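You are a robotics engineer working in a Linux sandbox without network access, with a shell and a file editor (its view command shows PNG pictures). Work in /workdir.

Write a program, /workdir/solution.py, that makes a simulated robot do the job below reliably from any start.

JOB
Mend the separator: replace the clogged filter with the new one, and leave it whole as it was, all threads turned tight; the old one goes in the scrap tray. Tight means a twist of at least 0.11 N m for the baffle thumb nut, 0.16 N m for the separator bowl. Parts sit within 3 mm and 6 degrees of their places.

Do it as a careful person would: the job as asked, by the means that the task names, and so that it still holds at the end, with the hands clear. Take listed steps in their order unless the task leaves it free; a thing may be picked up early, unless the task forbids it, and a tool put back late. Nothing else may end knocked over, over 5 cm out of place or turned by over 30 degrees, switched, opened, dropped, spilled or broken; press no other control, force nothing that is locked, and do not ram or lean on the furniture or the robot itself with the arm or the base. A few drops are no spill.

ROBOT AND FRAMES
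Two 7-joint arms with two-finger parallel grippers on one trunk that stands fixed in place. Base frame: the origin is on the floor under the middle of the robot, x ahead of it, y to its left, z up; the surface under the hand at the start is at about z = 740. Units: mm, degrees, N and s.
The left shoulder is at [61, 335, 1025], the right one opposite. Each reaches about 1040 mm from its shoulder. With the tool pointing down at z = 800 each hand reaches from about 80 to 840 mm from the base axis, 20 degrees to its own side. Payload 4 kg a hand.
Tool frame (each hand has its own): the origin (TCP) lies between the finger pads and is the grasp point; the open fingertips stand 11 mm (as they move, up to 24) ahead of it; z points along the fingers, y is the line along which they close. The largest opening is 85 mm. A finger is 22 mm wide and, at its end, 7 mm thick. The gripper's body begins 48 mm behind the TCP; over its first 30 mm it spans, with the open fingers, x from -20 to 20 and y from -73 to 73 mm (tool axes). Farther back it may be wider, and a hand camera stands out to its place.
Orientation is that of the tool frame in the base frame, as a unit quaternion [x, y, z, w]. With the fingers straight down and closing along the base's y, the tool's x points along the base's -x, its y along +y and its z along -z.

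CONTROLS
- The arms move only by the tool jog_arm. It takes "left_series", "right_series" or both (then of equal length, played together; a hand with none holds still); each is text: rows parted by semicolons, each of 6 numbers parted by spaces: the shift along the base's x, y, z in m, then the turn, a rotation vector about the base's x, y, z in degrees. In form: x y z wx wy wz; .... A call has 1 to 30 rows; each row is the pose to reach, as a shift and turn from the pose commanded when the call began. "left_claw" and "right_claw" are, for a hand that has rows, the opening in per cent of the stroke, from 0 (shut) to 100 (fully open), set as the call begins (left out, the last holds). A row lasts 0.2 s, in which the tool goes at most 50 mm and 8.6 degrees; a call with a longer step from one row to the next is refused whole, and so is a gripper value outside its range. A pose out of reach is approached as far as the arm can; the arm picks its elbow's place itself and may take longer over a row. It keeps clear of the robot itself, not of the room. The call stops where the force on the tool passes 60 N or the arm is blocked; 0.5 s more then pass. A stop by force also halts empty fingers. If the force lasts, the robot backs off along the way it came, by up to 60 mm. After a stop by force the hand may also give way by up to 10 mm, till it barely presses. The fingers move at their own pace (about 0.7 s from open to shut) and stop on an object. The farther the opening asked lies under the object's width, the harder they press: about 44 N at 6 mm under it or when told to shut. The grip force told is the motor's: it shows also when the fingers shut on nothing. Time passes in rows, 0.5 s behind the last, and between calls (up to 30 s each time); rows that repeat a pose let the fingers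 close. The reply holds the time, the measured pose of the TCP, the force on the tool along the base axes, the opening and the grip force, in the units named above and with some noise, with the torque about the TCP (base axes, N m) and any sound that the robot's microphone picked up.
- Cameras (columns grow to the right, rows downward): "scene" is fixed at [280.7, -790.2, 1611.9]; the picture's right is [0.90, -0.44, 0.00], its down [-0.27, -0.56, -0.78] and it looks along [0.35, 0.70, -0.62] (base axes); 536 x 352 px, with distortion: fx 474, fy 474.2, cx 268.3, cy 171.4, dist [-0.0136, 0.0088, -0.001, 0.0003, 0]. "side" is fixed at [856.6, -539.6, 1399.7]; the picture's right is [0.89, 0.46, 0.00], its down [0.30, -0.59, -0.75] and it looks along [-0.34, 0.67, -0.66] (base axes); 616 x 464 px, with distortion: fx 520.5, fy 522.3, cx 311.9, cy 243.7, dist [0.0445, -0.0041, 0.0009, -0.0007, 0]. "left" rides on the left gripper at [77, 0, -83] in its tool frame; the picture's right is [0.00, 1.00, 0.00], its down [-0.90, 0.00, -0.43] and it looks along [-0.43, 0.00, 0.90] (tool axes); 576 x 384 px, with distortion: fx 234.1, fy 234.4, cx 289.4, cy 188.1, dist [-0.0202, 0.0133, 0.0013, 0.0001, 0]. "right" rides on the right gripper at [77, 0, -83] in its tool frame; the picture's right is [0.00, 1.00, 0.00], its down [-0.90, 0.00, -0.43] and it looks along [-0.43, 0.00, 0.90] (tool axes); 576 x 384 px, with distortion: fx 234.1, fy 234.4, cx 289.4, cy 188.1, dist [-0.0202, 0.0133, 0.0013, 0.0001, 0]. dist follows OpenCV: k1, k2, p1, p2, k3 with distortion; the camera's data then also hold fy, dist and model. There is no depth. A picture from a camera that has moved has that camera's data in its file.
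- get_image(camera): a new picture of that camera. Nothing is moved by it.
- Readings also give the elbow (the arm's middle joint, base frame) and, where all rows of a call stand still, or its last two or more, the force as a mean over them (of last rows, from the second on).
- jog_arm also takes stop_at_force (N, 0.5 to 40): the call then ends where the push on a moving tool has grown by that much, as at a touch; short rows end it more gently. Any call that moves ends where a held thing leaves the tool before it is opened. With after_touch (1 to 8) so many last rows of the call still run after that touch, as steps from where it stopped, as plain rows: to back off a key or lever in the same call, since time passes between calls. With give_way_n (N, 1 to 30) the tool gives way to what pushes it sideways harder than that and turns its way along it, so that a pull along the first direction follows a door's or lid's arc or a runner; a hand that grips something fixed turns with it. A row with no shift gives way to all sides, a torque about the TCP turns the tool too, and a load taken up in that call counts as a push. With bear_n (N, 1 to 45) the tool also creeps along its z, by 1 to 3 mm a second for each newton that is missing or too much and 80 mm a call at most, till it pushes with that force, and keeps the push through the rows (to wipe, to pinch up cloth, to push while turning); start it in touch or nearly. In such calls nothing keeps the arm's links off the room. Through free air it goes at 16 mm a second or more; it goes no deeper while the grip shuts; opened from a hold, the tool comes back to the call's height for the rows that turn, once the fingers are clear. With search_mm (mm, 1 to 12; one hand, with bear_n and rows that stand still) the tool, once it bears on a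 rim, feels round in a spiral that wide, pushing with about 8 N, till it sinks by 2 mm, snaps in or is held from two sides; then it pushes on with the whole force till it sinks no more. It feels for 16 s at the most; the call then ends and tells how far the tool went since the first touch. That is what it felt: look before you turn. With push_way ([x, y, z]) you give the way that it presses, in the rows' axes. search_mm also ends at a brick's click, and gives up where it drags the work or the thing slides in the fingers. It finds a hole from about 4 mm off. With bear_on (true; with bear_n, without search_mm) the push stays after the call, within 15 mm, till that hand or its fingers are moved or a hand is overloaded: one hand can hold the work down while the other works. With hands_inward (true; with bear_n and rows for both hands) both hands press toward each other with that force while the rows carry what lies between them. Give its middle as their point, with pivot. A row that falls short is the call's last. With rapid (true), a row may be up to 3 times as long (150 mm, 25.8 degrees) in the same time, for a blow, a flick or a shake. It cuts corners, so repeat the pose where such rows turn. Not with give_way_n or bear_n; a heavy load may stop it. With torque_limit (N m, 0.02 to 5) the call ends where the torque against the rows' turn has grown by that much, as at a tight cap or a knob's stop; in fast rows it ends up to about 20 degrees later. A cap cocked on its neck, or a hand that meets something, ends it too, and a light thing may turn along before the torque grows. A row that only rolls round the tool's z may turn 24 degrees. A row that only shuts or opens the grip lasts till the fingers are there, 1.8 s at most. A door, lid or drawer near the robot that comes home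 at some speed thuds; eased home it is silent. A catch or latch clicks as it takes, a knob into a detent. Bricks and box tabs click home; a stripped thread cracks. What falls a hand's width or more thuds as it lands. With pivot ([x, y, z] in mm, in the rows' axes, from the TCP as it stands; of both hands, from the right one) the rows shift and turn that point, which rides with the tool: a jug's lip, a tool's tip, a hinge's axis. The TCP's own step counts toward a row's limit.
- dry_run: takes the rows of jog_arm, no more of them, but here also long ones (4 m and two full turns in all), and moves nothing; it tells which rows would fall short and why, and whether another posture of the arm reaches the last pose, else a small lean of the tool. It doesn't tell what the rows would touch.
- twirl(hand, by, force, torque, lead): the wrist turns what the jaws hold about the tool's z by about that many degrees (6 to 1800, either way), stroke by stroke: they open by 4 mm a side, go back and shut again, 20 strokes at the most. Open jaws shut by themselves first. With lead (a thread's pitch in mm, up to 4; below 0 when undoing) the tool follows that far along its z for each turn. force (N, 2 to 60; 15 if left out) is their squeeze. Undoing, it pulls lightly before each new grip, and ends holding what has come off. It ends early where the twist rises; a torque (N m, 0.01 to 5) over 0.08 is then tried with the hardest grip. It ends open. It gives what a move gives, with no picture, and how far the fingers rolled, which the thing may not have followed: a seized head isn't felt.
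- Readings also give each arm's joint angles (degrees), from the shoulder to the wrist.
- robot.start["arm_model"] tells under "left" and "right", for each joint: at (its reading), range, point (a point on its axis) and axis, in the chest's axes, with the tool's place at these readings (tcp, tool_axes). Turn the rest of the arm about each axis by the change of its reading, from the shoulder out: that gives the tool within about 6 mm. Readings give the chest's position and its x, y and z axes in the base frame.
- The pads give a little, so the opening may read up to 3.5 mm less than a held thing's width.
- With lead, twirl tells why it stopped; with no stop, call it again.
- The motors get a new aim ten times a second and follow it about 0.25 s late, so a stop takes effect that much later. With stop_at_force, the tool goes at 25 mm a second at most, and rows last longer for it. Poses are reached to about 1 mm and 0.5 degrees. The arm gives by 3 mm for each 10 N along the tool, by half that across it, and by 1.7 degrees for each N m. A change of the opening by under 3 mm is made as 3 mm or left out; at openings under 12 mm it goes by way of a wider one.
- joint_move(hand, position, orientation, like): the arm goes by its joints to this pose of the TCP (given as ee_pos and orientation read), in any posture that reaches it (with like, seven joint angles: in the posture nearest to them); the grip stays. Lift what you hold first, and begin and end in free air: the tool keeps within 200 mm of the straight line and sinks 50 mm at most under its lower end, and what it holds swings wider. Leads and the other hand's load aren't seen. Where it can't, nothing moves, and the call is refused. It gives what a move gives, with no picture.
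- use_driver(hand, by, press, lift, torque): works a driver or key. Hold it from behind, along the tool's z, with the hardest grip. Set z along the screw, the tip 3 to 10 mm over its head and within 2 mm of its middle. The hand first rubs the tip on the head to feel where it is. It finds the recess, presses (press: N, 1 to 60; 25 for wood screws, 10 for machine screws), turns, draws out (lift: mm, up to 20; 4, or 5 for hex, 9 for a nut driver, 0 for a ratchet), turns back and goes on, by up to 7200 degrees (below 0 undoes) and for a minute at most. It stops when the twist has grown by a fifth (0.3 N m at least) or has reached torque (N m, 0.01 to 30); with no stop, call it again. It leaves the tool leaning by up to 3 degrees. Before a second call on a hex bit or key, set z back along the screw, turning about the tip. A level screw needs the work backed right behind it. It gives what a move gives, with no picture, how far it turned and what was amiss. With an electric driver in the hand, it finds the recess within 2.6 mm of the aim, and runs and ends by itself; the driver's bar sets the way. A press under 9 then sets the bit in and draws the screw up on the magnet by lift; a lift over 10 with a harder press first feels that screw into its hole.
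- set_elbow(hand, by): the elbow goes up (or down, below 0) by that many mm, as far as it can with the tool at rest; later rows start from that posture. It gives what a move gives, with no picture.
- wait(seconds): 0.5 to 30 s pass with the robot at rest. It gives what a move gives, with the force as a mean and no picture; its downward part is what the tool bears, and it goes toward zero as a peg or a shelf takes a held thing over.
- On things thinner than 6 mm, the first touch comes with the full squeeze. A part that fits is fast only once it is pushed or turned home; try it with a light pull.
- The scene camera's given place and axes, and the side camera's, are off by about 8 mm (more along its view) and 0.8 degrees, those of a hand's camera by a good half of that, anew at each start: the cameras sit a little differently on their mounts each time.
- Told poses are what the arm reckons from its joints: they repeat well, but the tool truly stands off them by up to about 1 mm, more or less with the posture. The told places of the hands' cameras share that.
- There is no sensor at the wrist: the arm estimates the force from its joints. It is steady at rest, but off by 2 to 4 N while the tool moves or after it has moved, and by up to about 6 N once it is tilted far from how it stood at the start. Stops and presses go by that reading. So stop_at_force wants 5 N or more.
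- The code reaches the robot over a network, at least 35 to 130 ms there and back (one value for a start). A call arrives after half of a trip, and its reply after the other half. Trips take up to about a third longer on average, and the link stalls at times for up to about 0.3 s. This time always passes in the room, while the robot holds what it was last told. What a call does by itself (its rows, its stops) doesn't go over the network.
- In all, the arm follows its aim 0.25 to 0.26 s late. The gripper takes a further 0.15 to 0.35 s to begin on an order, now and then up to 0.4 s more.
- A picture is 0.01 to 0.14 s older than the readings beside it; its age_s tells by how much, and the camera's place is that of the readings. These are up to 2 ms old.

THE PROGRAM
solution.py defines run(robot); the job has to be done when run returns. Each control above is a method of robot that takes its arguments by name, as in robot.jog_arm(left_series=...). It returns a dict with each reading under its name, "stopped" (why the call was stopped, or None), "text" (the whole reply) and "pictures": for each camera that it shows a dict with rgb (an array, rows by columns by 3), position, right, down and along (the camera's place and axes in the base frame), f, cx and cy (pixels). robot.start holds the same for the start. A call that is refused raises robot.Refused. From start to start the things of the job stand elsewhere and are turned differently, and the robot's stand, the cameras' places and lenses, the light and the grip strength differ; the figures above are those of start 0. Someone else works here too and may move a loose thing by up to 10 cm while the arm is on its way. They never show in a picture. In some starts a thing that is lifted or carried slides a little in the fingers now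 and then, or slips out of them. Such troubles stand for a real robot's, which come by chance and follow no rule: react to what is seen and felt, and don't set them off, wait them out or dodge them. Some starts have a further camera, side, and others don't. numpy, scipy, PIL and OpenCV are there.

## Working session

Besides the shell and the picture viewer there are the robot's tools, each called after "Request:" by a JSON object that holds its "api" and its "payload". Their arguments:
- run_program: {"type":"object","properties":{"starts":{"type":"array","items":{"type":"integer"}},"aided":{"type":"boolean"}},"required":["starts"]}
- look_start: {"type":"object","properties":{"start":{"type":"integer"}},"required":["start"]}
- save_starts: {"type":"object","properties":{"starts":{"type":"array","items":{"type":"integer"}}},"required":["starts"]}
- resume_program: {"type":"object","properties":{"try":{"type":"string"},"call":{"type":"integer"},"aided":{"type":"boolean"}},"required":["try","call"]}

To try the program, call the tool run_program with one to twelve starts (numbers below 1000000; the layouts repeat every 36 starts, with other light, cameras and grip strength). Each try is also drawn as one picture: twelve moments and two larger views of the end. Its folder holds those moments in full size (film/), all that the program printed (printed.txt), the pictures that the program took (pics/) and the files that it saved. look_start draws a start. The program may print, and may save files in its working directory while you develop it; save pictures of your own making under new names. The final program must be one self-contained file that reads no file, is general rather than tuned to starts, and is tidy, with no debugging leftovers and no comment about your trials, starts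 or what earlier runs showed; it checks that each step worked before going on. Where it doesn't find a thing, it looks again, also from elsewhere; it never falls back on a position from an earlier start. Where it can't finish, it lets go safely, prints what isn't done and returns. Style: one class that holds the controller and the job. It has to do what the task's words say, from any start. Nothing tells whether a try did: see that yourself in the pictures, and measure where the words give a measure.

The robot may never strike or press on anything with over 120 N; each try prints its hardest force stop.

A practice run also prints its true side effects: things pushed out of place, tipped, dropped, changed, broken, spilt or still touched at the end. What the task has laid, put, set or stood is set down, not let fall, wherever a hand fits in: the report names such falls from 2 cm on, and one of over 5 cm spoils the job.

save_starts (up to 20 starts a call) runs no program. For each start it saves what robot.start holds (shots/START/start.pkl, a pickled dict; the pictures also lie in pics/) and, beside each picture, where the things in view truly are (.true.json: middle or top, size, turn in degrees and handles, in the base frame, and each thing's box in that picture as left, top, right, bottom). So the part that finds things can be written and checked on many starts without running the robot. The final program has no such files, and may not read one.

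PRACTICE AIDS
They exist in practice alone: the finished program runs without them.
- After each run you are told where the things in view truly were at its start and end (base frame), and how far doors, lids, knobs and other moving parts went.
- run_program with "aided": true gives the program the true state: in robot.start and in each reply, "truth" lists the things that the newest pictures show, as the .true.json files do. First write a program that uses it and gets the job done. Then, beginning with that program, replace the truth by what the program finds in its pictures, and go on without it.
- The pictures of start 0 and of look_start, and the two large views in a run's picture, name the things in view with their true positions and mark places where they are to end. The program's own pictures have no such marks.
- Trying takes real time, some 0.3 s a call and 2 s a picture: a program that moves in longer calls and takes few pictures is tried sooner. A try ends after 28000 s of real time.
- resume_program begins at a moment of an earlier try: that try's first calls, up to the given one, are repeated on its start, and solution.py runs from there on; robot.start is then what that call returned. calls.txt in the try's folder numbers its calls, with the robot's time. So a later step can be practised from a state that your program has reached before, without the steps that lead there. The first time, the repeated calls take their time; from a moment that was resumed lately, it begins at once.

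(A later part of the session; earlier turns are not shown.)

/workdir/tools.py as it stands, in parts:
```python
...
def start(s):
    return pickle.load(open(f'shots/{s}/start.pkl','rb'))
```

View /tmp/a.png

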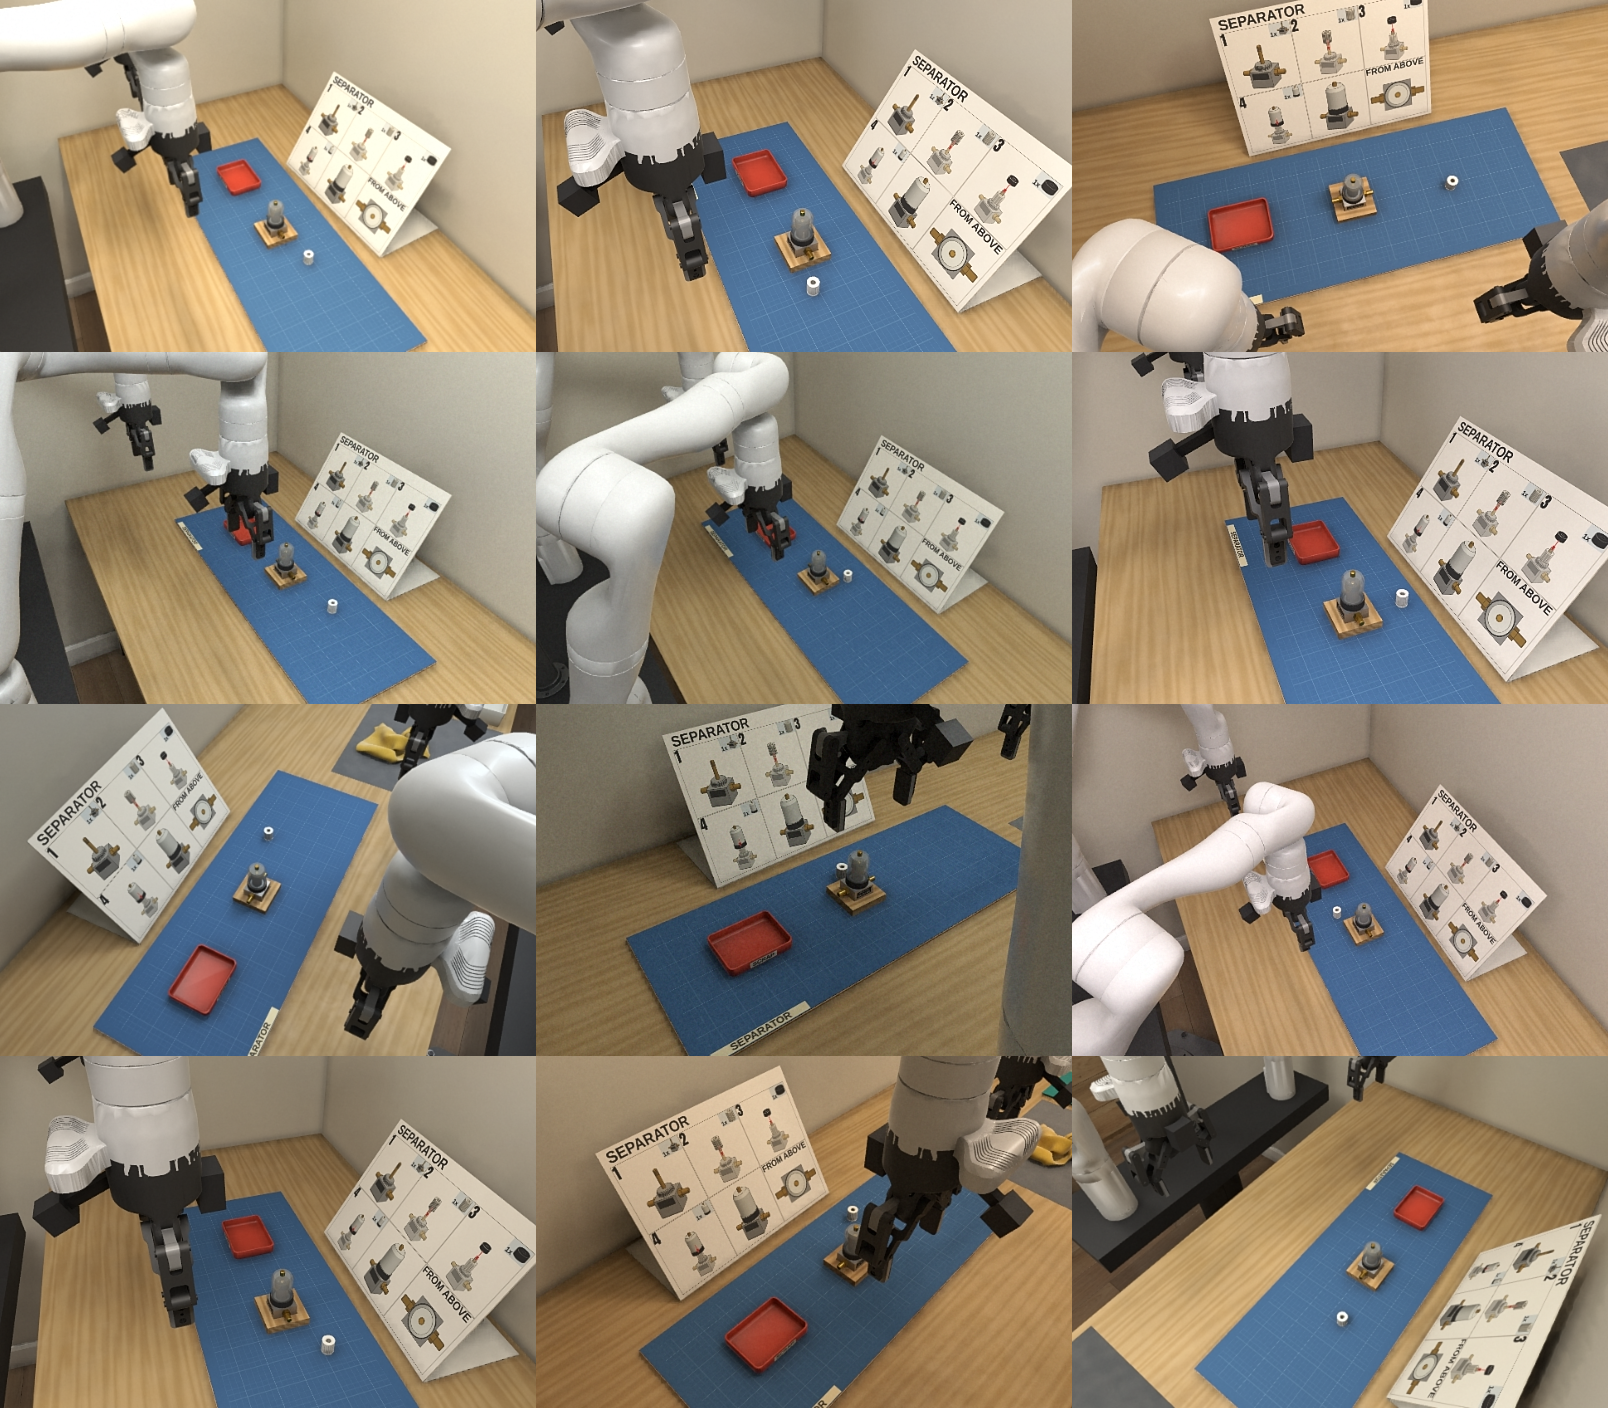

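View /tmp/b.png

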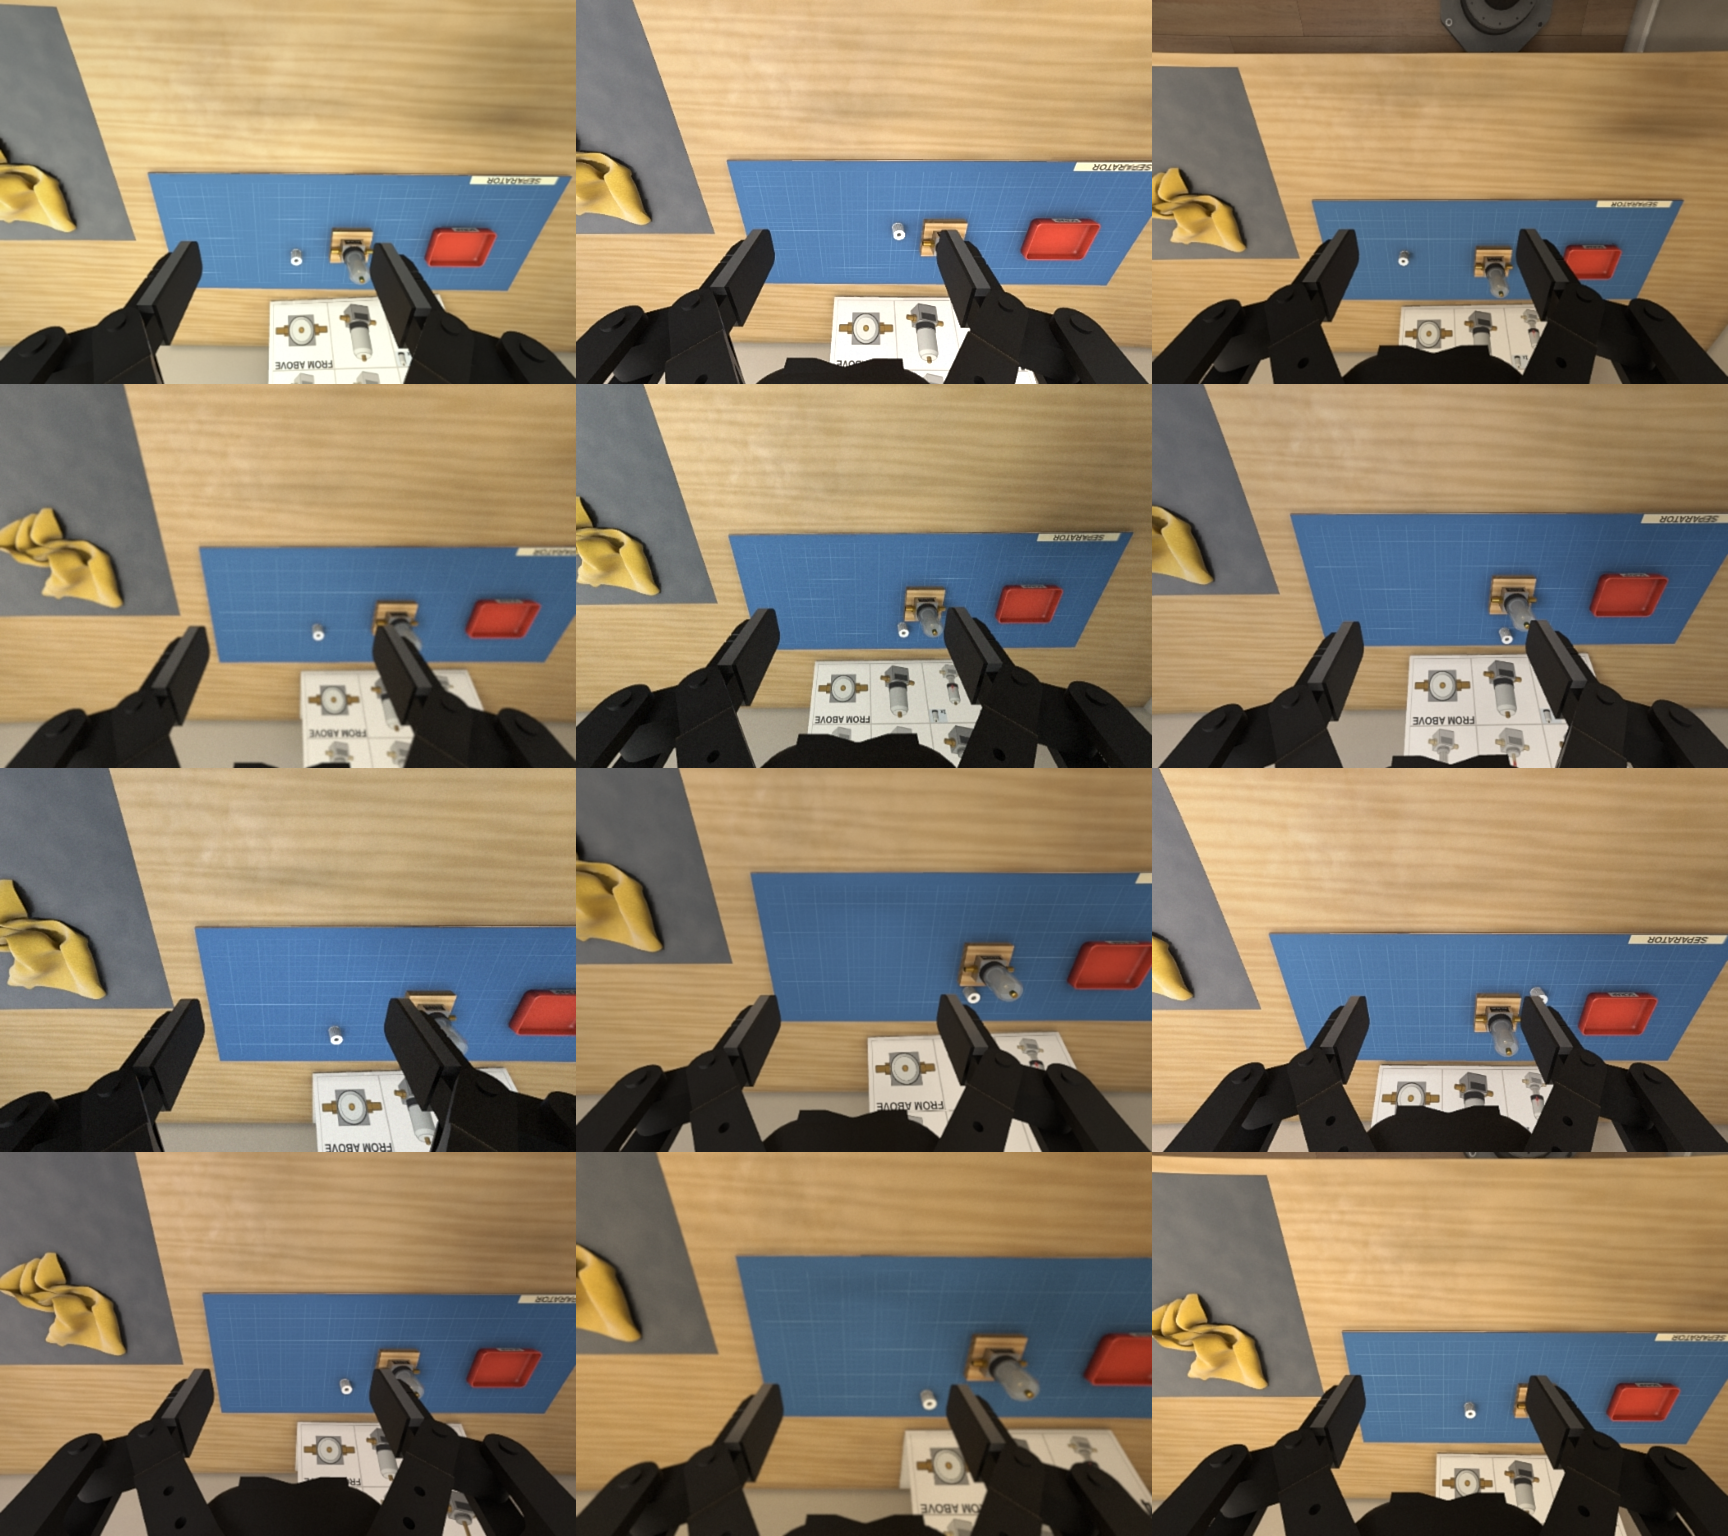

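```bash
cd /workdir; cat > base.py <<'E'
import numpy as np, cv2, pickle
from scipy.spatial.transform import Rotation as R
DOWN = R.from_quat([0,1,0,0])
class B:
    def __init__(s, robot):
        s.r=robot; s.last=robot.start; s.n=0
    def pos(s,h): return np.array(s.last[h+'_ee_pos'],float)
    def rot(s,h): return R.from_quat(s.last[h+'_orientation'])
    def show(s,tag,h,r):
        print(tag, 't',r.get('clock'),'pos',r[h+'_ee_pos'],'q',r[h+'_orientation'],'F',r[h+'_force'],'T',r[h+'_torque'],'gap',r[h+'_finger_gap'],r[h+'_finger_force'],'j',r[h+'_joint angles'],'stop',r['stopped'], list(r.get('pictures',{})))
        extra=[l for l in r['text'].split('\n') if not l.startswith(('clock','left_','right_','chest'))]
        if extra: print('    TEXT:',extra)
    def call(s,name,h,**kw):
        r=getattr(s.r,name)(**kw); s.last=r; s.show(name,h,r); return r
    def move(s,h,p=None,rot=None,claw=None,step=40,hold=0,**kw):
        p0=s.pos(h); r0=s.rot(h)
        d=(np.array(p,float)-p0) if p is not None else np.zeros(3)
        w=np.degrees((rot*r0.inv()).as_rotvec()) if rot is not None else np.zeros(3)
        n=int(max(1,np.ceil(np.linalg.norm(d)/step),np.ceil(np.linalg.norm(w)/8)))
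        rows=[np.r_[d*k/n/1000,w*k/n] for k in range(1,n+1)]
        rows+= [rows[-1]]*hold
        return s.rows(h,rows,claw,**kw)
    def rows(s,h,rows,claw=None,**kw):
        kw[h+'_series']='; '.join(' '.join('%.5f'%v for v in r) for r in rows)
        if claw is not None: kw[h+'_claw']=claw
        return s.call('jog_arm',h,**kw)
    def shift(s,h,d,claw=None,n=1,hold=0,**kw):
        d=np.array(d,float)
        rows=[np.r_[d*k/n/1000,0,0,0] for k in range(1,n+1)]
        rows+= [rows[-1]]*hold
        return s.rows(h,rows,claw,**kw)
    def pic(s,cam,name=None):
        r=s.r.get_image(camera=cam)
        p=r['pictures'][cam]
        if name: pickle.dump((p,{k:v for k,v in r.items() if k!='pictures'}),open(name+'.pkl','wb')); cv2.imwrite(name+'.png',p['rgb'][...,::-1])
        return p
    def true(s,name):
        for t in s.last.get('truth',[]):
            if t['name']==name: return t
def yaw(a,tilt=0):
    return R.from_euler('z',a,degrees=True)*R.from_euler('y',-tilt,degrees=True)*DOWN
E
cat > exp.py <<'E'
def run(robot):
    b=B(robot)
    print(robot.start.get('truth'))
    h='right'
    b.move(h,[640,-50,960],yaw(0))
    print(b.last['text']); print(b.last.keys())
    b.pic(h,'v1')
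    b.move(h,[665,-50,880],yaw(0)); b.pic(h,'v2')
    b.move(h,[700,-50,880],yaw(0)); b.pic(h,'v3')
    b.move(h,[640,-50,900],yaw(0,25)); b.pic(h,'v4')
    b.move(h,[600,-50,840],yaw(0,25)); b.pic(h,'v5')
    b.move(h,[620,-50,840],yaw(0,0)); b.pic(h,'v5b') if 0 else None
    b.move(h,[640,-50,960],yaw(0,0))
    b.move(h,[760,-0,980],yaw(0,30)); b.pic(h,'v6')
    b.move(h,[640,-50,960],yaw(0,0))
    b.move(h,[693,-164,810],yaw(0,0)); b.pic(h,'v7')
    r=robot.get_image(camera='side'); print(r.keys(), r['text'])
E
sed -i '/620,-50,840/d' exp.py
cat base.py exp.py > solution.py
```

```text
(no output)
```

Request:
{"api": "run_program", "payload": {"starts": [0], "aided": true}}

```text
start 0: the program ran to its end; ended at 14 s after 17 calls; force stops 0; side effects: none; picture: runs/003_start0/film.png
truly, at the start (base frame, mm): new filter middle [693.0, -164.0, 761.0], turned 58.0 degrees; baffle thumb nut middle [665.0, -50.0, 826.0], turned -90.0 degrees; separator bowl middle [665.0, -50.0, 820.0], turned -90.0 degrees; clogged filter middle [665.0, -50.0, 807.0], turned -90.0 degrees; trap scrap top [665.0, 180.0, 752.0], turned -90.0 degrees; scrap tray middle [665.0, 180.0, 759.0], turned -90.0 degrees; separator head middle [665.0, -50.0, 790.0], turned -90.0 degrees; separator project board middle [655.0, -50.0, 752.0], turned -90.0 degrees
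truly, at the end (base frame, mm): new filter middle [693.0, -164.0, 761.0], turned 58.0 degrees; baffle thumb nut middle [665.0, -50.0, 826.0], turned -90.0 degrees; separator bowl middle [665.0, -50.0, 820.0], turned -90.0 degrees; clogged filter middle [665.0, -50.0, 807.0], turned -90.0 degrees; trap scrap top [665.0, 180.0, 752.0], turned -90.0 degrees; separator head middle [665.0, -50.0, 790.0], turned -90.0 degrees; separator project board middle [655.0, -50.0, 752.0], turned -90.0 degrees; separator leaflet middle [933.0, -10.0, 873.0], turned -86.0 degrees; scrap tray middle [665.0, 180.0, 759.0], turned -90.0 degrees
orque', 'left_finger_gap', 'left_finger_force', 'left_joint angles', 'left_elbow', 'right_ee_pos', 'right_orientation', 'right_force', 'right_torque', 'right_finger_gap', 'right_finger_force', 'right_joint angles', 'right_elbow', "right joints allow a turn about the tool's z of", 'chest position', 'chest axes', 'truth', 'pictures'])
jog_arm t 3.3 pos [665.9, -51.2, 880.2] q [0.0, 1.0, 0.0, 0.001] F [-0.8, 0.9, 0.2] T [-0.22, -0.12, -0.04] gap 85.1 0.1 j [14.2, 62.1, -36.1, 41.4, 31.6, 82.9, 142.7] stop None []
    TEXT: ["right joints allow a turn about the tool's z of: [340.0, -40.0]"]
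jog_arm t 4.3 pos [699.5, -50.2, 879.6] q [0.0, 1.0, 0.001, -0.001] F [-2.0, 0.3, -0.9] T [-0.12, -0.27, -0.05] gap 85.1 0.1 j [17.5, 68.7, -34.9, 24.6, 32.1, 90.8, 148.7] stop None []
    TEXT: ["right joints allow a turn about the tool's z of: [330.0, -30.0]"]
jog_arm t 6.0 pos [640.3, -49.7, 900.7] q [-0.001, 0.976, 0.0, 0.219] F [0.1, 2.8, -0.1] T [-0.45, 0.04, -0.09] gap 85.1 0.1 j [16.7, 42.2, -26.7, 83.2, 47.1, 45.1, 115.7] stop None []
    TEXT: ["right joints allow a turn about the tool's z of: [360.0, -70.0]"]
jog_arm t 7.1 pos [600.1, -49.6, 840.2] q [-0.001, 0.976, -0.001, 0.217] F [0.0, 1.0, 2.0] T [-0.2, 0.02, -0.08] gap 85.1 0.0 j [21.5, 42.9, -20.7, 93.8, 53.9, 35.3, 103.0] stop None []
    TEXT: ["right joints allow a turn about the tool's z of: [360.0, -80.0]"]
jog_arm t 8.8 pos [639.7, -50.4, 959.1] q [0.001, 1.0, 0.0, -0.002] F [-2.3, 0.0, -0.8] T [0.02, -0.31, -0.12] gap 85.1 0.0 j [16.4, 54.7, -30.9, 40.4, 24.6, 89.3, 144.0] stop None []
    TEXT: ["right joints allow a turn about the tool's z of: [340.0, -30.0]"]
jog_arm t 10.2 pos [759.2, 0.5, 980.5] q [0.002, 0.967, 0.001, 0.256] F [-2.1, 1.0, -0.9] T [-0.15, -0.4, -0.07] gap 85.1 0.0 j [23.4, 52.7, -22.4, 46.0, 38.7, 61.6, 133.9] stop None []
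    TEXT: ["right joints allow a turn about the tool's z of: [340.0, -40.0]"]
jog_arm t 11.8 pos [641.2, -51.2, 960.4] q [-0.002, 1.0, 0.0, 0.005] F [0.7, 0.8, 0.5] T [-0.07, 0.16, -0.11] gap 85.1 0.1 j [16.4, 54.1, -30.3, 41.4, 24.5, 88.2, 144.3] stop None []
    TEXT: ["right joints allow a turn about the tool's z of: [340.0, -30.0]"]
jog_arm t 13.4 pos [692.3, -163.1, 809.4] q [0.002, 1.0, 0.0, -0.002] F [-0.1, 1.5, -0.3] T [-0.21, 0.13, 0.03] gap 85.1 0.0 j [4.3, 62.9, -28.9, 51.5, 27.0, 71.0, 151.9] stop None []
    TEXT: ["right joints allow a turn about the tool's z of: [360.0, -30.0]"]
dict_keys(['stopped', 'text', 'taken', 'truth', 'pictures']) taken
```

```bash
cd /workdir; ls -R runs | head -60; cut -c1-400 runs/003_start0/printed.txt | head -30; cat runs/003_start0/calls.txt | cut -c1-200
cat > mont.py <<'E'
import sys,cv2,numpy as np
def mont(files,out,cols=2,scale=1.0):
    ims=[cv2.imread(f) if isinstance(f,str) else f for f in files]
    ims=[cv2.resize(m,None,fx=scale,fy=scale,interpolation=cv2.INTER_CUBIC) for m in ims]
    H=max(m.shape[0] for m in ims);W=max(m.shape[1] for m in ims)
    rows=-(-len(ims)//cols)
    o=np.zeros((H*rows,W*cols,3),np.uint8)
    for i,m in enumerate(ims): o[H*(i//cols):H*(i//cols)+m.shape[0],W*(i%cols):W*(i%cols)+m.shape[1]]=m
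    cv2.imwrite(out,o)
if __name__=='__main__':
    mont(sys.argv[4:],sys.argv[1],int(sys.argv[2]),float(sys.argv[3]))
E
cd runs/003_start0; python3 ../../mont.py /tmp/a.png 2 1.5 v1.png v2.png v3.png v4.png v5.png v7.png; python3 ../../mont.py /tmp/b.png 1 2.5 v6.png
```

```text
runs:
003_start0

runs/003_start0:
calls.txt
film
film.png
pics
printed.txt
solution.py
v1.pkl
v1.png
v2.pkl
v2.png
v3.pkl
v3.png
v4.pkl
v4.png
v5.pkl
v5.png
v6.pkl
v6.png
v7.pkl
v7.png

runs/003_start0/film:
00_0s.png
01_0s.png
02_6s.png
03_6s.png
04_6s.png
05_6s.png
06_12s.png
07_12s.png
08_12s.png
09_12s.png
10_14s.png
11_14s.png

runs/003_start0/pics:
000_left.json
000_left.png
000_right.json
000_right.png
000_scene.json
000_scene.png
000_side.json
000_side.png
002_right.json
002_right.png
004_right.json
004_right.png
006_right.json
006_right.png
009_right.json
009_right.png
011_right.json
011_right.png
014_right.json
014_right.png
[{'name': 'new filter', 'centre': [693.0, -164.0, 761.0], 'size': [22.0, 22.0, 26.0], 'yaw': 58.0, 'tilt': 0, 'foot_top_z': [748.0, 774.0]}, {'name': 'baffle thumb nut', 'centre': [665.0, -50.0, 826.0], 'size': [26.0, 26.0, 12.0], 'yaw': -90.0, 'tilt': 0, 'foot_top_z': [820.0, 832.0]}, {'name': 'separator bowl', 'centre': [665.0, -50.0, 820.0], 'size': [43.0, 43.0, 71.0], 'yaw': -90.0, 'tilt': 0, 
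jog_arm t 2.0 pos [639.4, -49.0, 959.9] q [0.0, 1.0, 0.0, -0.002] F [-0.7, 0.8, 0.2] T [-0.26, -0.02, -0.02] gap 85.1 0.0 j [14.9, 55.9, -37.6, 40.0, 30.3, 90.6, 142.0] stop None []
    TEXT: ["right joints allow a turn about the tool's z of: [340.0, -40.0]"]
clock: 2.0
left_ee_pos: [436.4, 145.7, 1081.0]
left_orientation: [0.0, 1.0, 0.0, 0.0]
left_force: [0.0, -0.6, -0.1]
left_torque: [0.13, -0.02, -0.04]
left_finger_gap: 85.1
left_finger_force: 0.1
left_joint angles: [8.6, 16.5, -23.9, 82.1, 6.7, 82.8, 147.5]
left_elbow: [176.1, 318.2, 1428.9]
right_ee_pos: [639.4, -49.0, 959.9]
right_orientation: [0.0, 1.0, 0.0, -0.002]
right_force: [-0.7, 0.8, 0.2]
right_torque: [-0.26, -0.02, -0.02]
right_finger_gap: 85.1
right_finger_force: 0.0
right_joint angles: [14.9, 55.9, -37.6, 40.0, 30.3, 90.6, 142.0]
right_elbow: [396.0, -247.2, 1264.1]
right joints allow a turn about the tool's z of: [340.0, -40.0]
chest position: [0.1, -0.0, 1024.8]
chest axes: [[1.0, 0.0, 0.0], [0.0, 1.0, 0.0], [0.0, 0.0, 1.0]]
dict_keys(['stopped', 'text', 'clock', 'left_ee_pos', 'left_orientation', 'left_force', 'left_torque', 'left_finger_gap', 'left_finger_force', 'left_joint angles', 'left_elbow', 'right_ee_pos', 'right_orientation', 'right_force', 'right_torque', 'right_finger_gap', 'right_finger_force', 'right_joint angles', 'right_elbow', "right joints allow a turn about the tool's z of", 'chest position', 'chest
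jog_arm t 3.3 pos [665.9, -51.2, 880.2] q [0.0, 1.0, 0.0, 0.001] F [-0.8, 0.9, 0.2] T [-0.22, -0.12, -0.04] gap 85.1 0.1 j [14.2, 62.1, -36.1, 41.4, 31.6, 82.9, 142.7] stop None []
    TEXT: ["right joints allow a turn about the tool's z of: [340.0, -40.0]"]
jog_arm t 4.3 pos [699.5, -50.2, 879.6] q [0.0, 1.0, 0.001, -0.001] F [-2.0, 0.3, -0.9] T [-0.12, -0.27, -0.05] gap 85.1 0.1 j [17.5, 68.7, -34.9, 24.6, 32.1, 90.8, 148.7] stop None []
    TEXT: ["right joints allow a turn about the tool's z of: [330.0, -30.0]"]
jog_arm t 6.0 pos [640.3, -49.7, 900.7] q [-0.001, 0.976, 0.0, 0.219] F [0.1, 2.8, -0.1] T [-0.45, 0.04, -0.09] gap 85.1 0.1 j [16.7, 42.2, -26.7, 83.2, 47.1, 45.1, 115.7] stop None []
    TEXT: ["right joints allow a turn about the tool's z of: [360.0, -70.0]"]
1 2.0 s jog_arm
2 2.1 s get_image
3 3.3 s jog_arm
4 3.4 s get_image
5 4.3 s jog_arm
6 4.4 s get_image
7 6.0 s jog_arm
8 6.1 s get_image
9 7.1 s jog_arm
10 7.2 s get_image
11 8.8 s jog_arm
12 10.2 s jog_arm
13 10.2 s get_image
14 11.8 s jog_arm
15 13.4 s jog_arm
16 13.5 s get_image
17 13.6 s get_image
```

View /tmp/a.png

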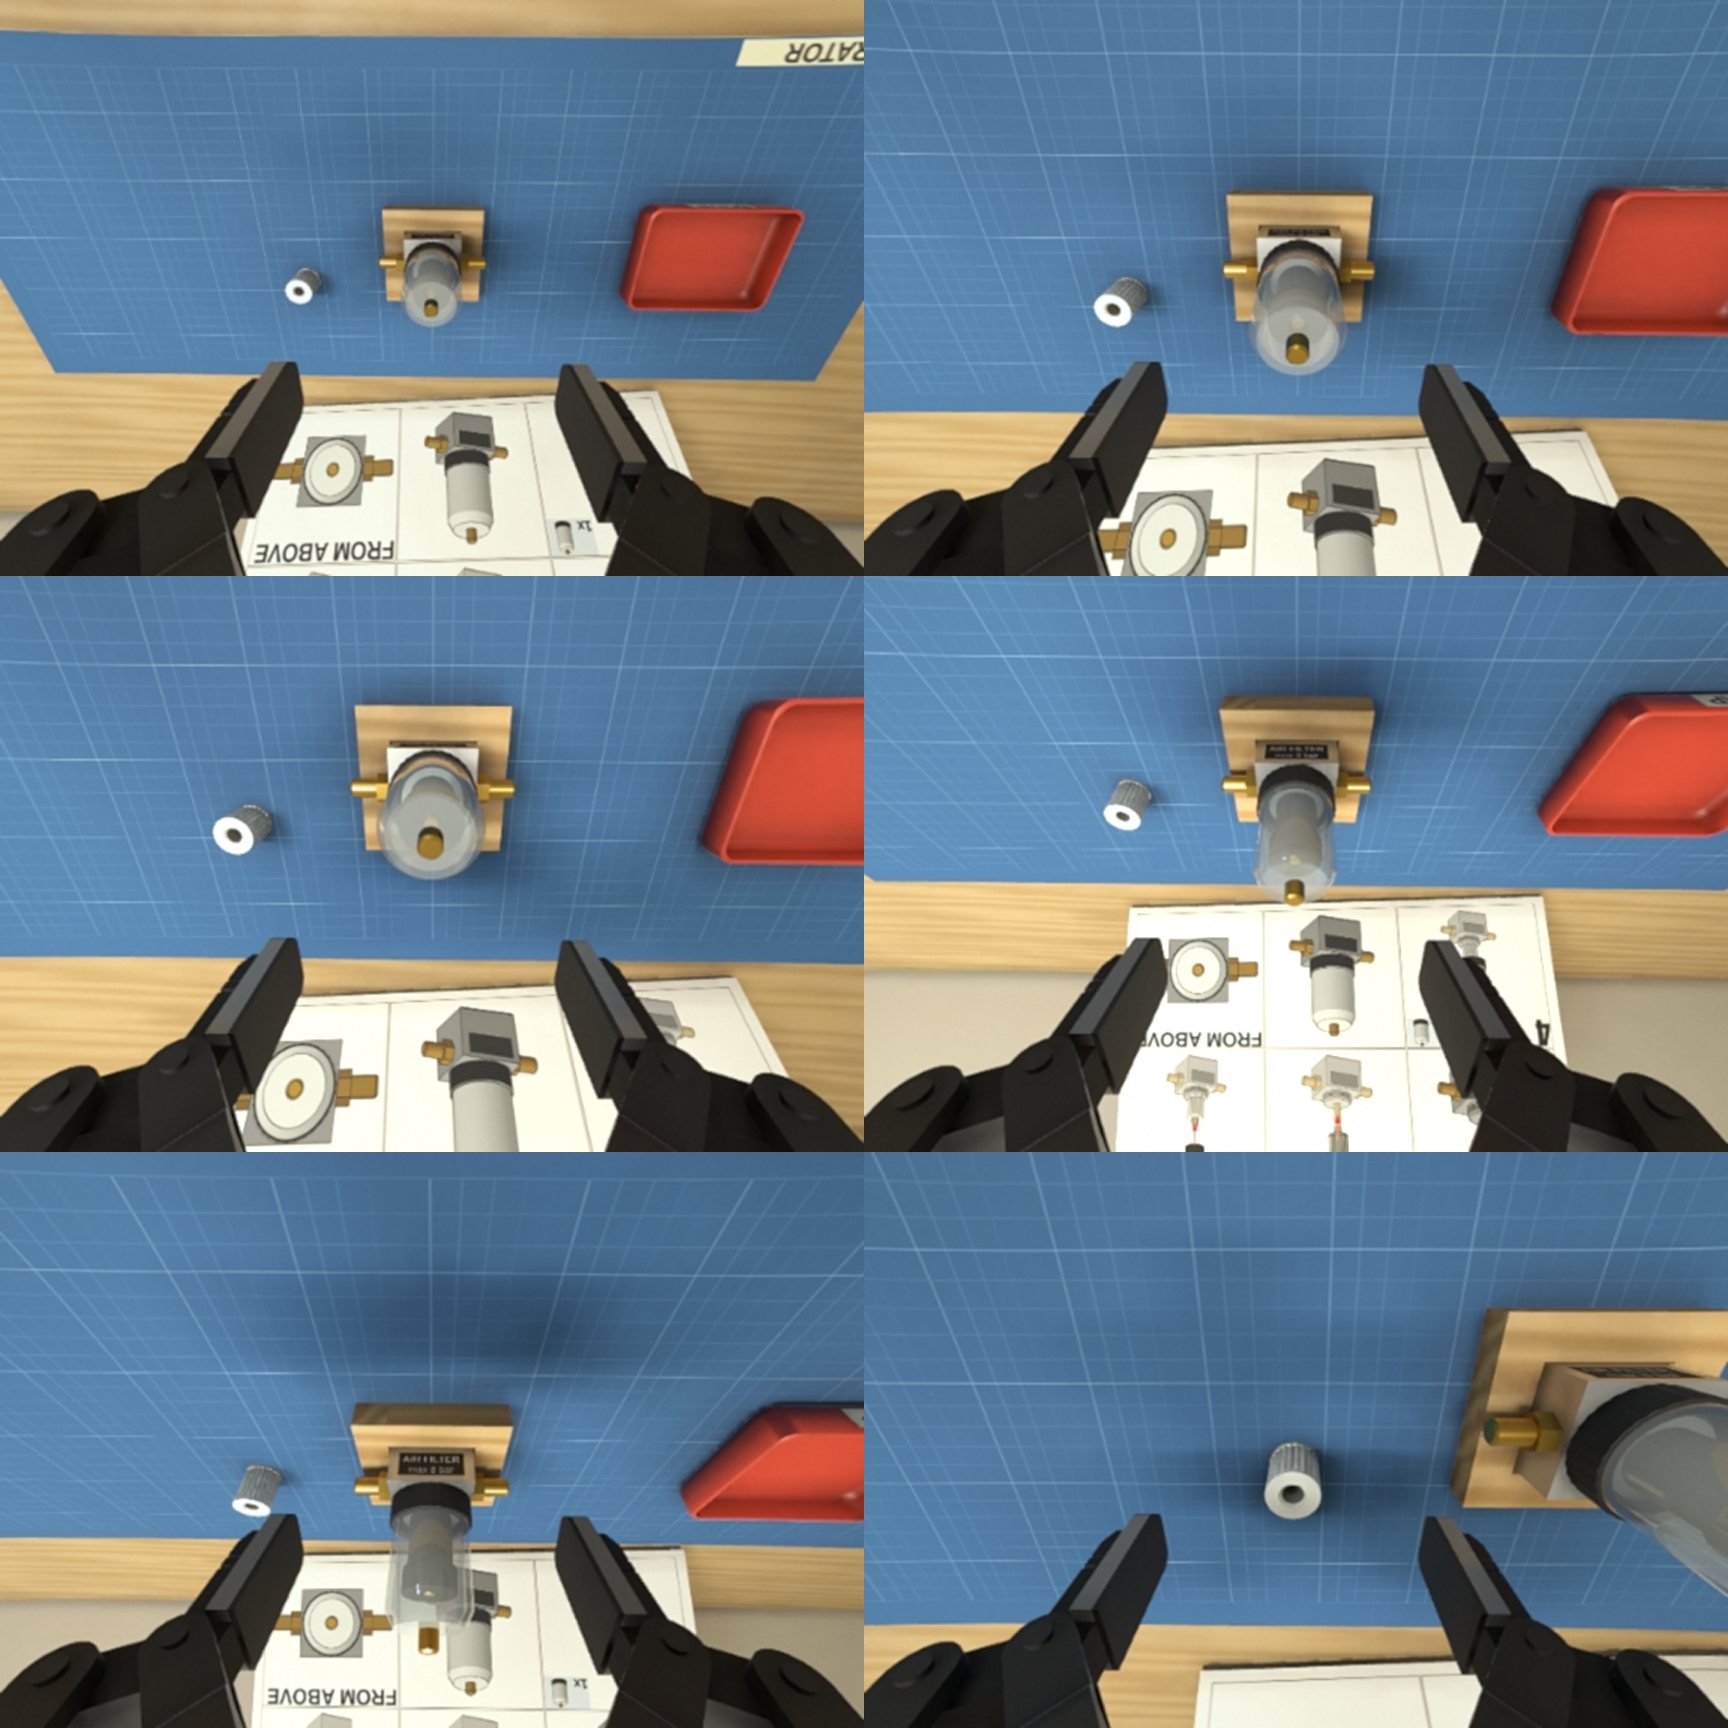

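View /tmp/b.png

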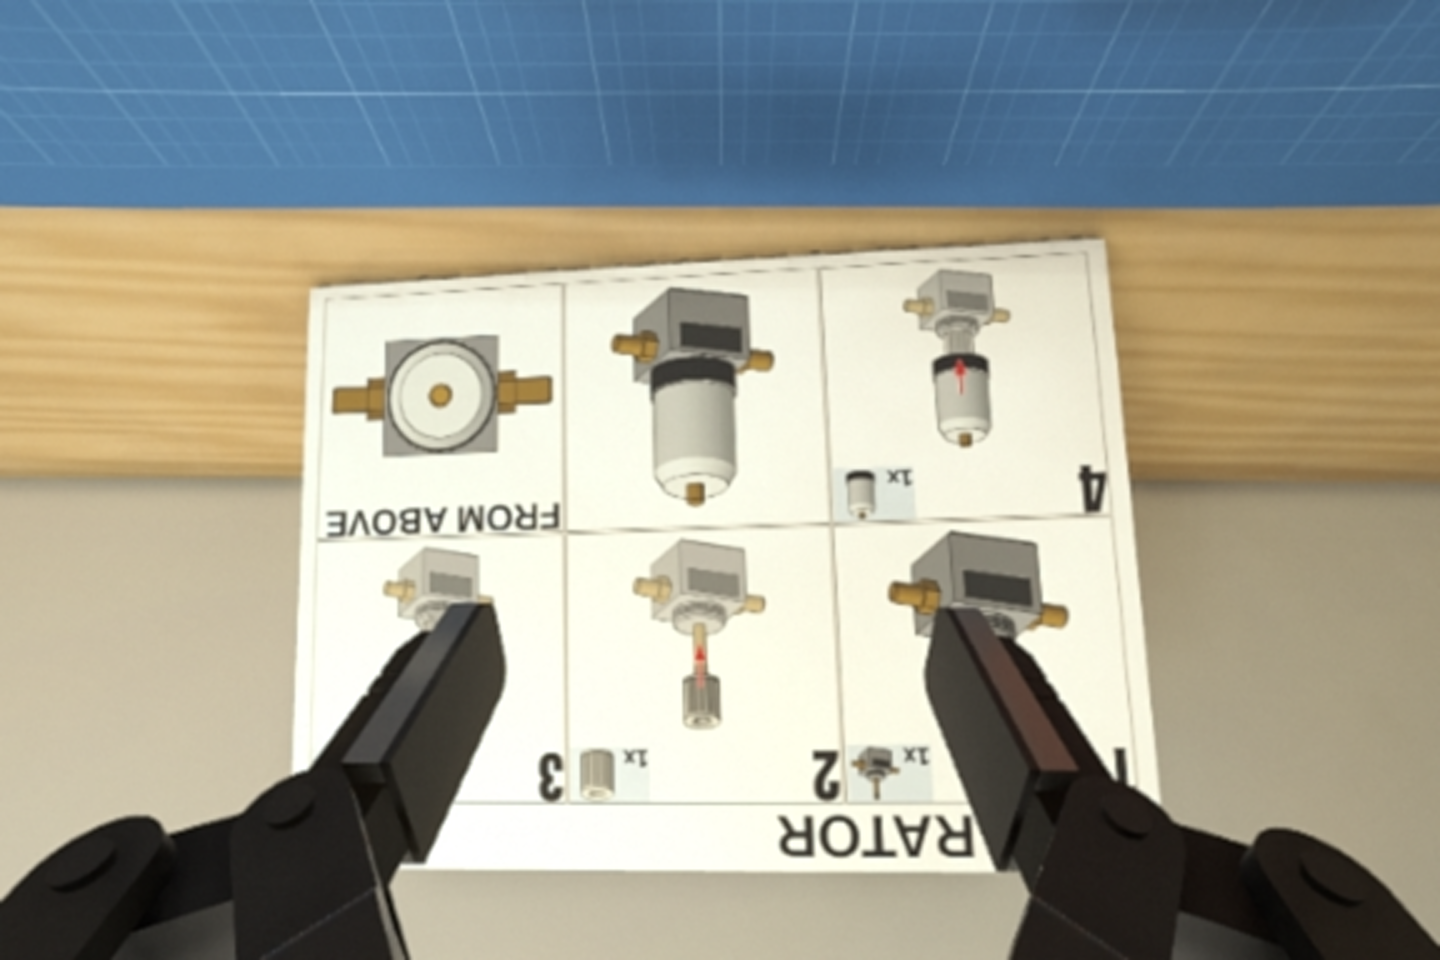

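```bash
cd /workdir; cat > exp.py <<'E'
def run(robot):
    b=B(robot)
    h='right'
    def tr():
        robot.get_image(camera='side')
        r=robot.get_image(camera='scene')
        print('   TRUTH',[(t['name'],t.get('centre'),t['yaw'],t.get('tilt')) for t in r['truth'] if t['name'] in('separator bowl','baffle thumb nut','clogged filter')])
    b.move(h,[665,-50,900],yaw(0))
    b.move(h,[665,-50,870],yaw(0),claw=70,hold=2)
    b.move(h,[665,-50,818],yaw(0),hold=2)
    b.move(h,[665,-50,818],yaw(0),hold=2)
    b.pic(h,'v1')
    b.shift(h,[0,0,0],claw=30,hold=4)
    b.pic(h,'v2')
    for i in range(8):
        r=b.call('twirl',h,hand=h,by=-180,force=30,lead=-2)
        tr()
    b.pic(h,'v3')
E
cat base.py exp.py > solution.py
```

```text
(no output)
```

Request:
{"api": "run_program", "payload": {"starts": [0], "aided": true}}

```text
start 0: the program ran to its end; ended at 248 s after 32 calls; force stops 0; side effects: trap bowl is still touched; picture: runs/004_start0/film.png
truly, at the start (base frame, mm): new filter middle [693.0, -164.0, 761.0], turned 58.0 degrees; baffle thumb nut middle [665.0, -50.0, 826.0], turned -90.0 degrees; separator bowl middle [665.0, -50.0, 820.0], turned -90.0 degrees; clogged filter middle [665.0, -50.0, 807.0], turned -90.0 degrees; trap scrap top [665.0, 180.0, 752.0], turned -90.0 degrees; scrap tray middle [665.0, 180.0, 759.0], turned -90.0 degrees; separator head middle [665.0, -50.0, 790.0], turned -90.0 degrees; separator project board middle [655.0, -50.0, 752.0], turned -90.0 degrees
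truly, at the end (base frame, mm): new filter middle [693.0, -164.0, 761.0], turned 58.0 degrees; baffle thumb nut middle [665.0, -50.0, 826.0], turned -90.0 degrees; separator bowl middle [665.0, -51.0, 830.0], turned -133.0 degrees; clogged filter middle [665.0, -50.0, 807.0], turned -90.0 degrees; trap scrap top [665.0, 180.0, 752.0], turned -90.0 degrees; separator head middle [665.0, -50.0, 790.0], turned -90.0 degrees; separator project board middle [655.0, -50.0, 752.0], turned -90.0 degrees; scrap tray middle [665.0, 180.0, 759.0], turned -90.0 degrees; separator leaflet middle [933.0, -10.0, 873.0], turned -86.0 degrees
.2, 28.7, 74.3, 141.2] stop None []
    TEXT: ['fingers rolled: -180.0', 'strokes: 3']
   TRUTH [('baffle thumb nut', [665.0, -50.0, 826.0], -90.0, 0), ('separator bowl', [665.0, -50.0, 822.0], 90.0, 0), ('clogged filter', [665.0, -50.0, 807.0], -90.0, 0)]
twirl t 145.0 pos [664.8, -50.4, 827.6] q [0.011, 1.0, 0.003, 0.001] F [-1.4, 0.6, -1.5] T [-0.13, -0.02, -0.11] gap 58.9 0.0 j [14.6, 63.7, -30.7, 46.6, 28.0, 74.9, 141.8] stop None []
    TEXT: ['fingers rolled: -180.0', 'strokes: 3']
   TRUTH [('baffle thumb nut', [665.0, -50.0, 826.0], -89.0, 0), ('separator bowl', [665.0, -50.0, 823.0], -90.0, 0), ('clogged filter', [665.0, -50.0, 807.0], -89.0, 0)]
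twirl t 176.9 pos [665.7, -50.2, 829.0] q [0.013, 1.0, 0.003, -0.004] F [-0.6, 0.2, -0.2] T [0.01, -0.04, 0.03] gap 58.9 0.0 j [14.9, 64.1, -30.2, 45.0, 27.1, 76.2, 142.3] stop None []
    TEXT: ['fingers rolled: -180.0', 'strokes: 3']
   TRUTH [('baffle thumb nut', [665.0, -50.0, 826.0], -89.0, 0), ('separator bowl', [665.0, -50.0, 823.0], 89.0, 0), ('clogged filter', [665.0, -50.0, 807.0], -89.0, 0)]
twirl t 209.4 pos [665.9, -50.4, 831.0] q [0.013, 1.0, 0.002, -0.004] F [-1.3, 1.7, -0.8] T [-0.34, -0.19, -0.01] gap 58.9 0.2 j [15.2, 64.0, -29.6, 44.7, 26.6, 76.5, 142.5] stop None []
    TEXT: ['fingers rolled: -180.0', 'strokes: 3']
   TRUTH [('baffle thumb nut', [665.0, -50.0, 826.0], -89.0, 0), ('separator bowl', [665.0, -50.0, 824.0], -91.0, 0), ('clogged filter', [665.0, -50.0, 807.0], -89.0, 0)]
twirl t 227.8 pos [665.5, -50.7, 836.4] q [-0.161, 0.987, 0.004, -0.004] F [-0.6, 0.0, -2.2] T [-0.04, -0.08, -0.03] gap 40.0 43.4 j [14.2, 64.1, -32.9, 44.5, 29.4, 77.5, 161.5] stop it has come off its thread and is still held []
    TEXT: ['fingers rolled: -140.0', 'strokes: 2', 'stopped: it has come off its thread and is still held']
   TRUTH [('baffle thumb nut', [665.0, -50.0, 826.0], -90.0, 0), ('separator bowl', [666.0, -51.0, 829.0], 49.0, 1), ('clogged filter', [665.0, -50.0, 807.0], -90.0, 0)]
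twirl t 247.3 pos [665.6, -51.3, 841.7] q [-0.161, 0.987, 0.004, -0.004] F [-1.1, 2.0, -0.5] T [-0.33, -0.07, -0.03] gap 40.0 43.6 j [14.3, 63.8, -32.9, 44.3, 29.3, 78.1, 161.5] stop it has come off its thread and is still held []
    TEXT: ['fingers rolled: -180.0', 'strokes: 2', 'stopped: it has come off its thread and is still held']
   TRUTH [('baffle thumb nut', [665.0, -50.0, 826.0], -90.0, 0), ('separator bowl', [665.0, -51.0, 830.0], -133.0, 1), ('clogged filter', [665.0, -50.0, 807.0], -90.0, 0)]
```

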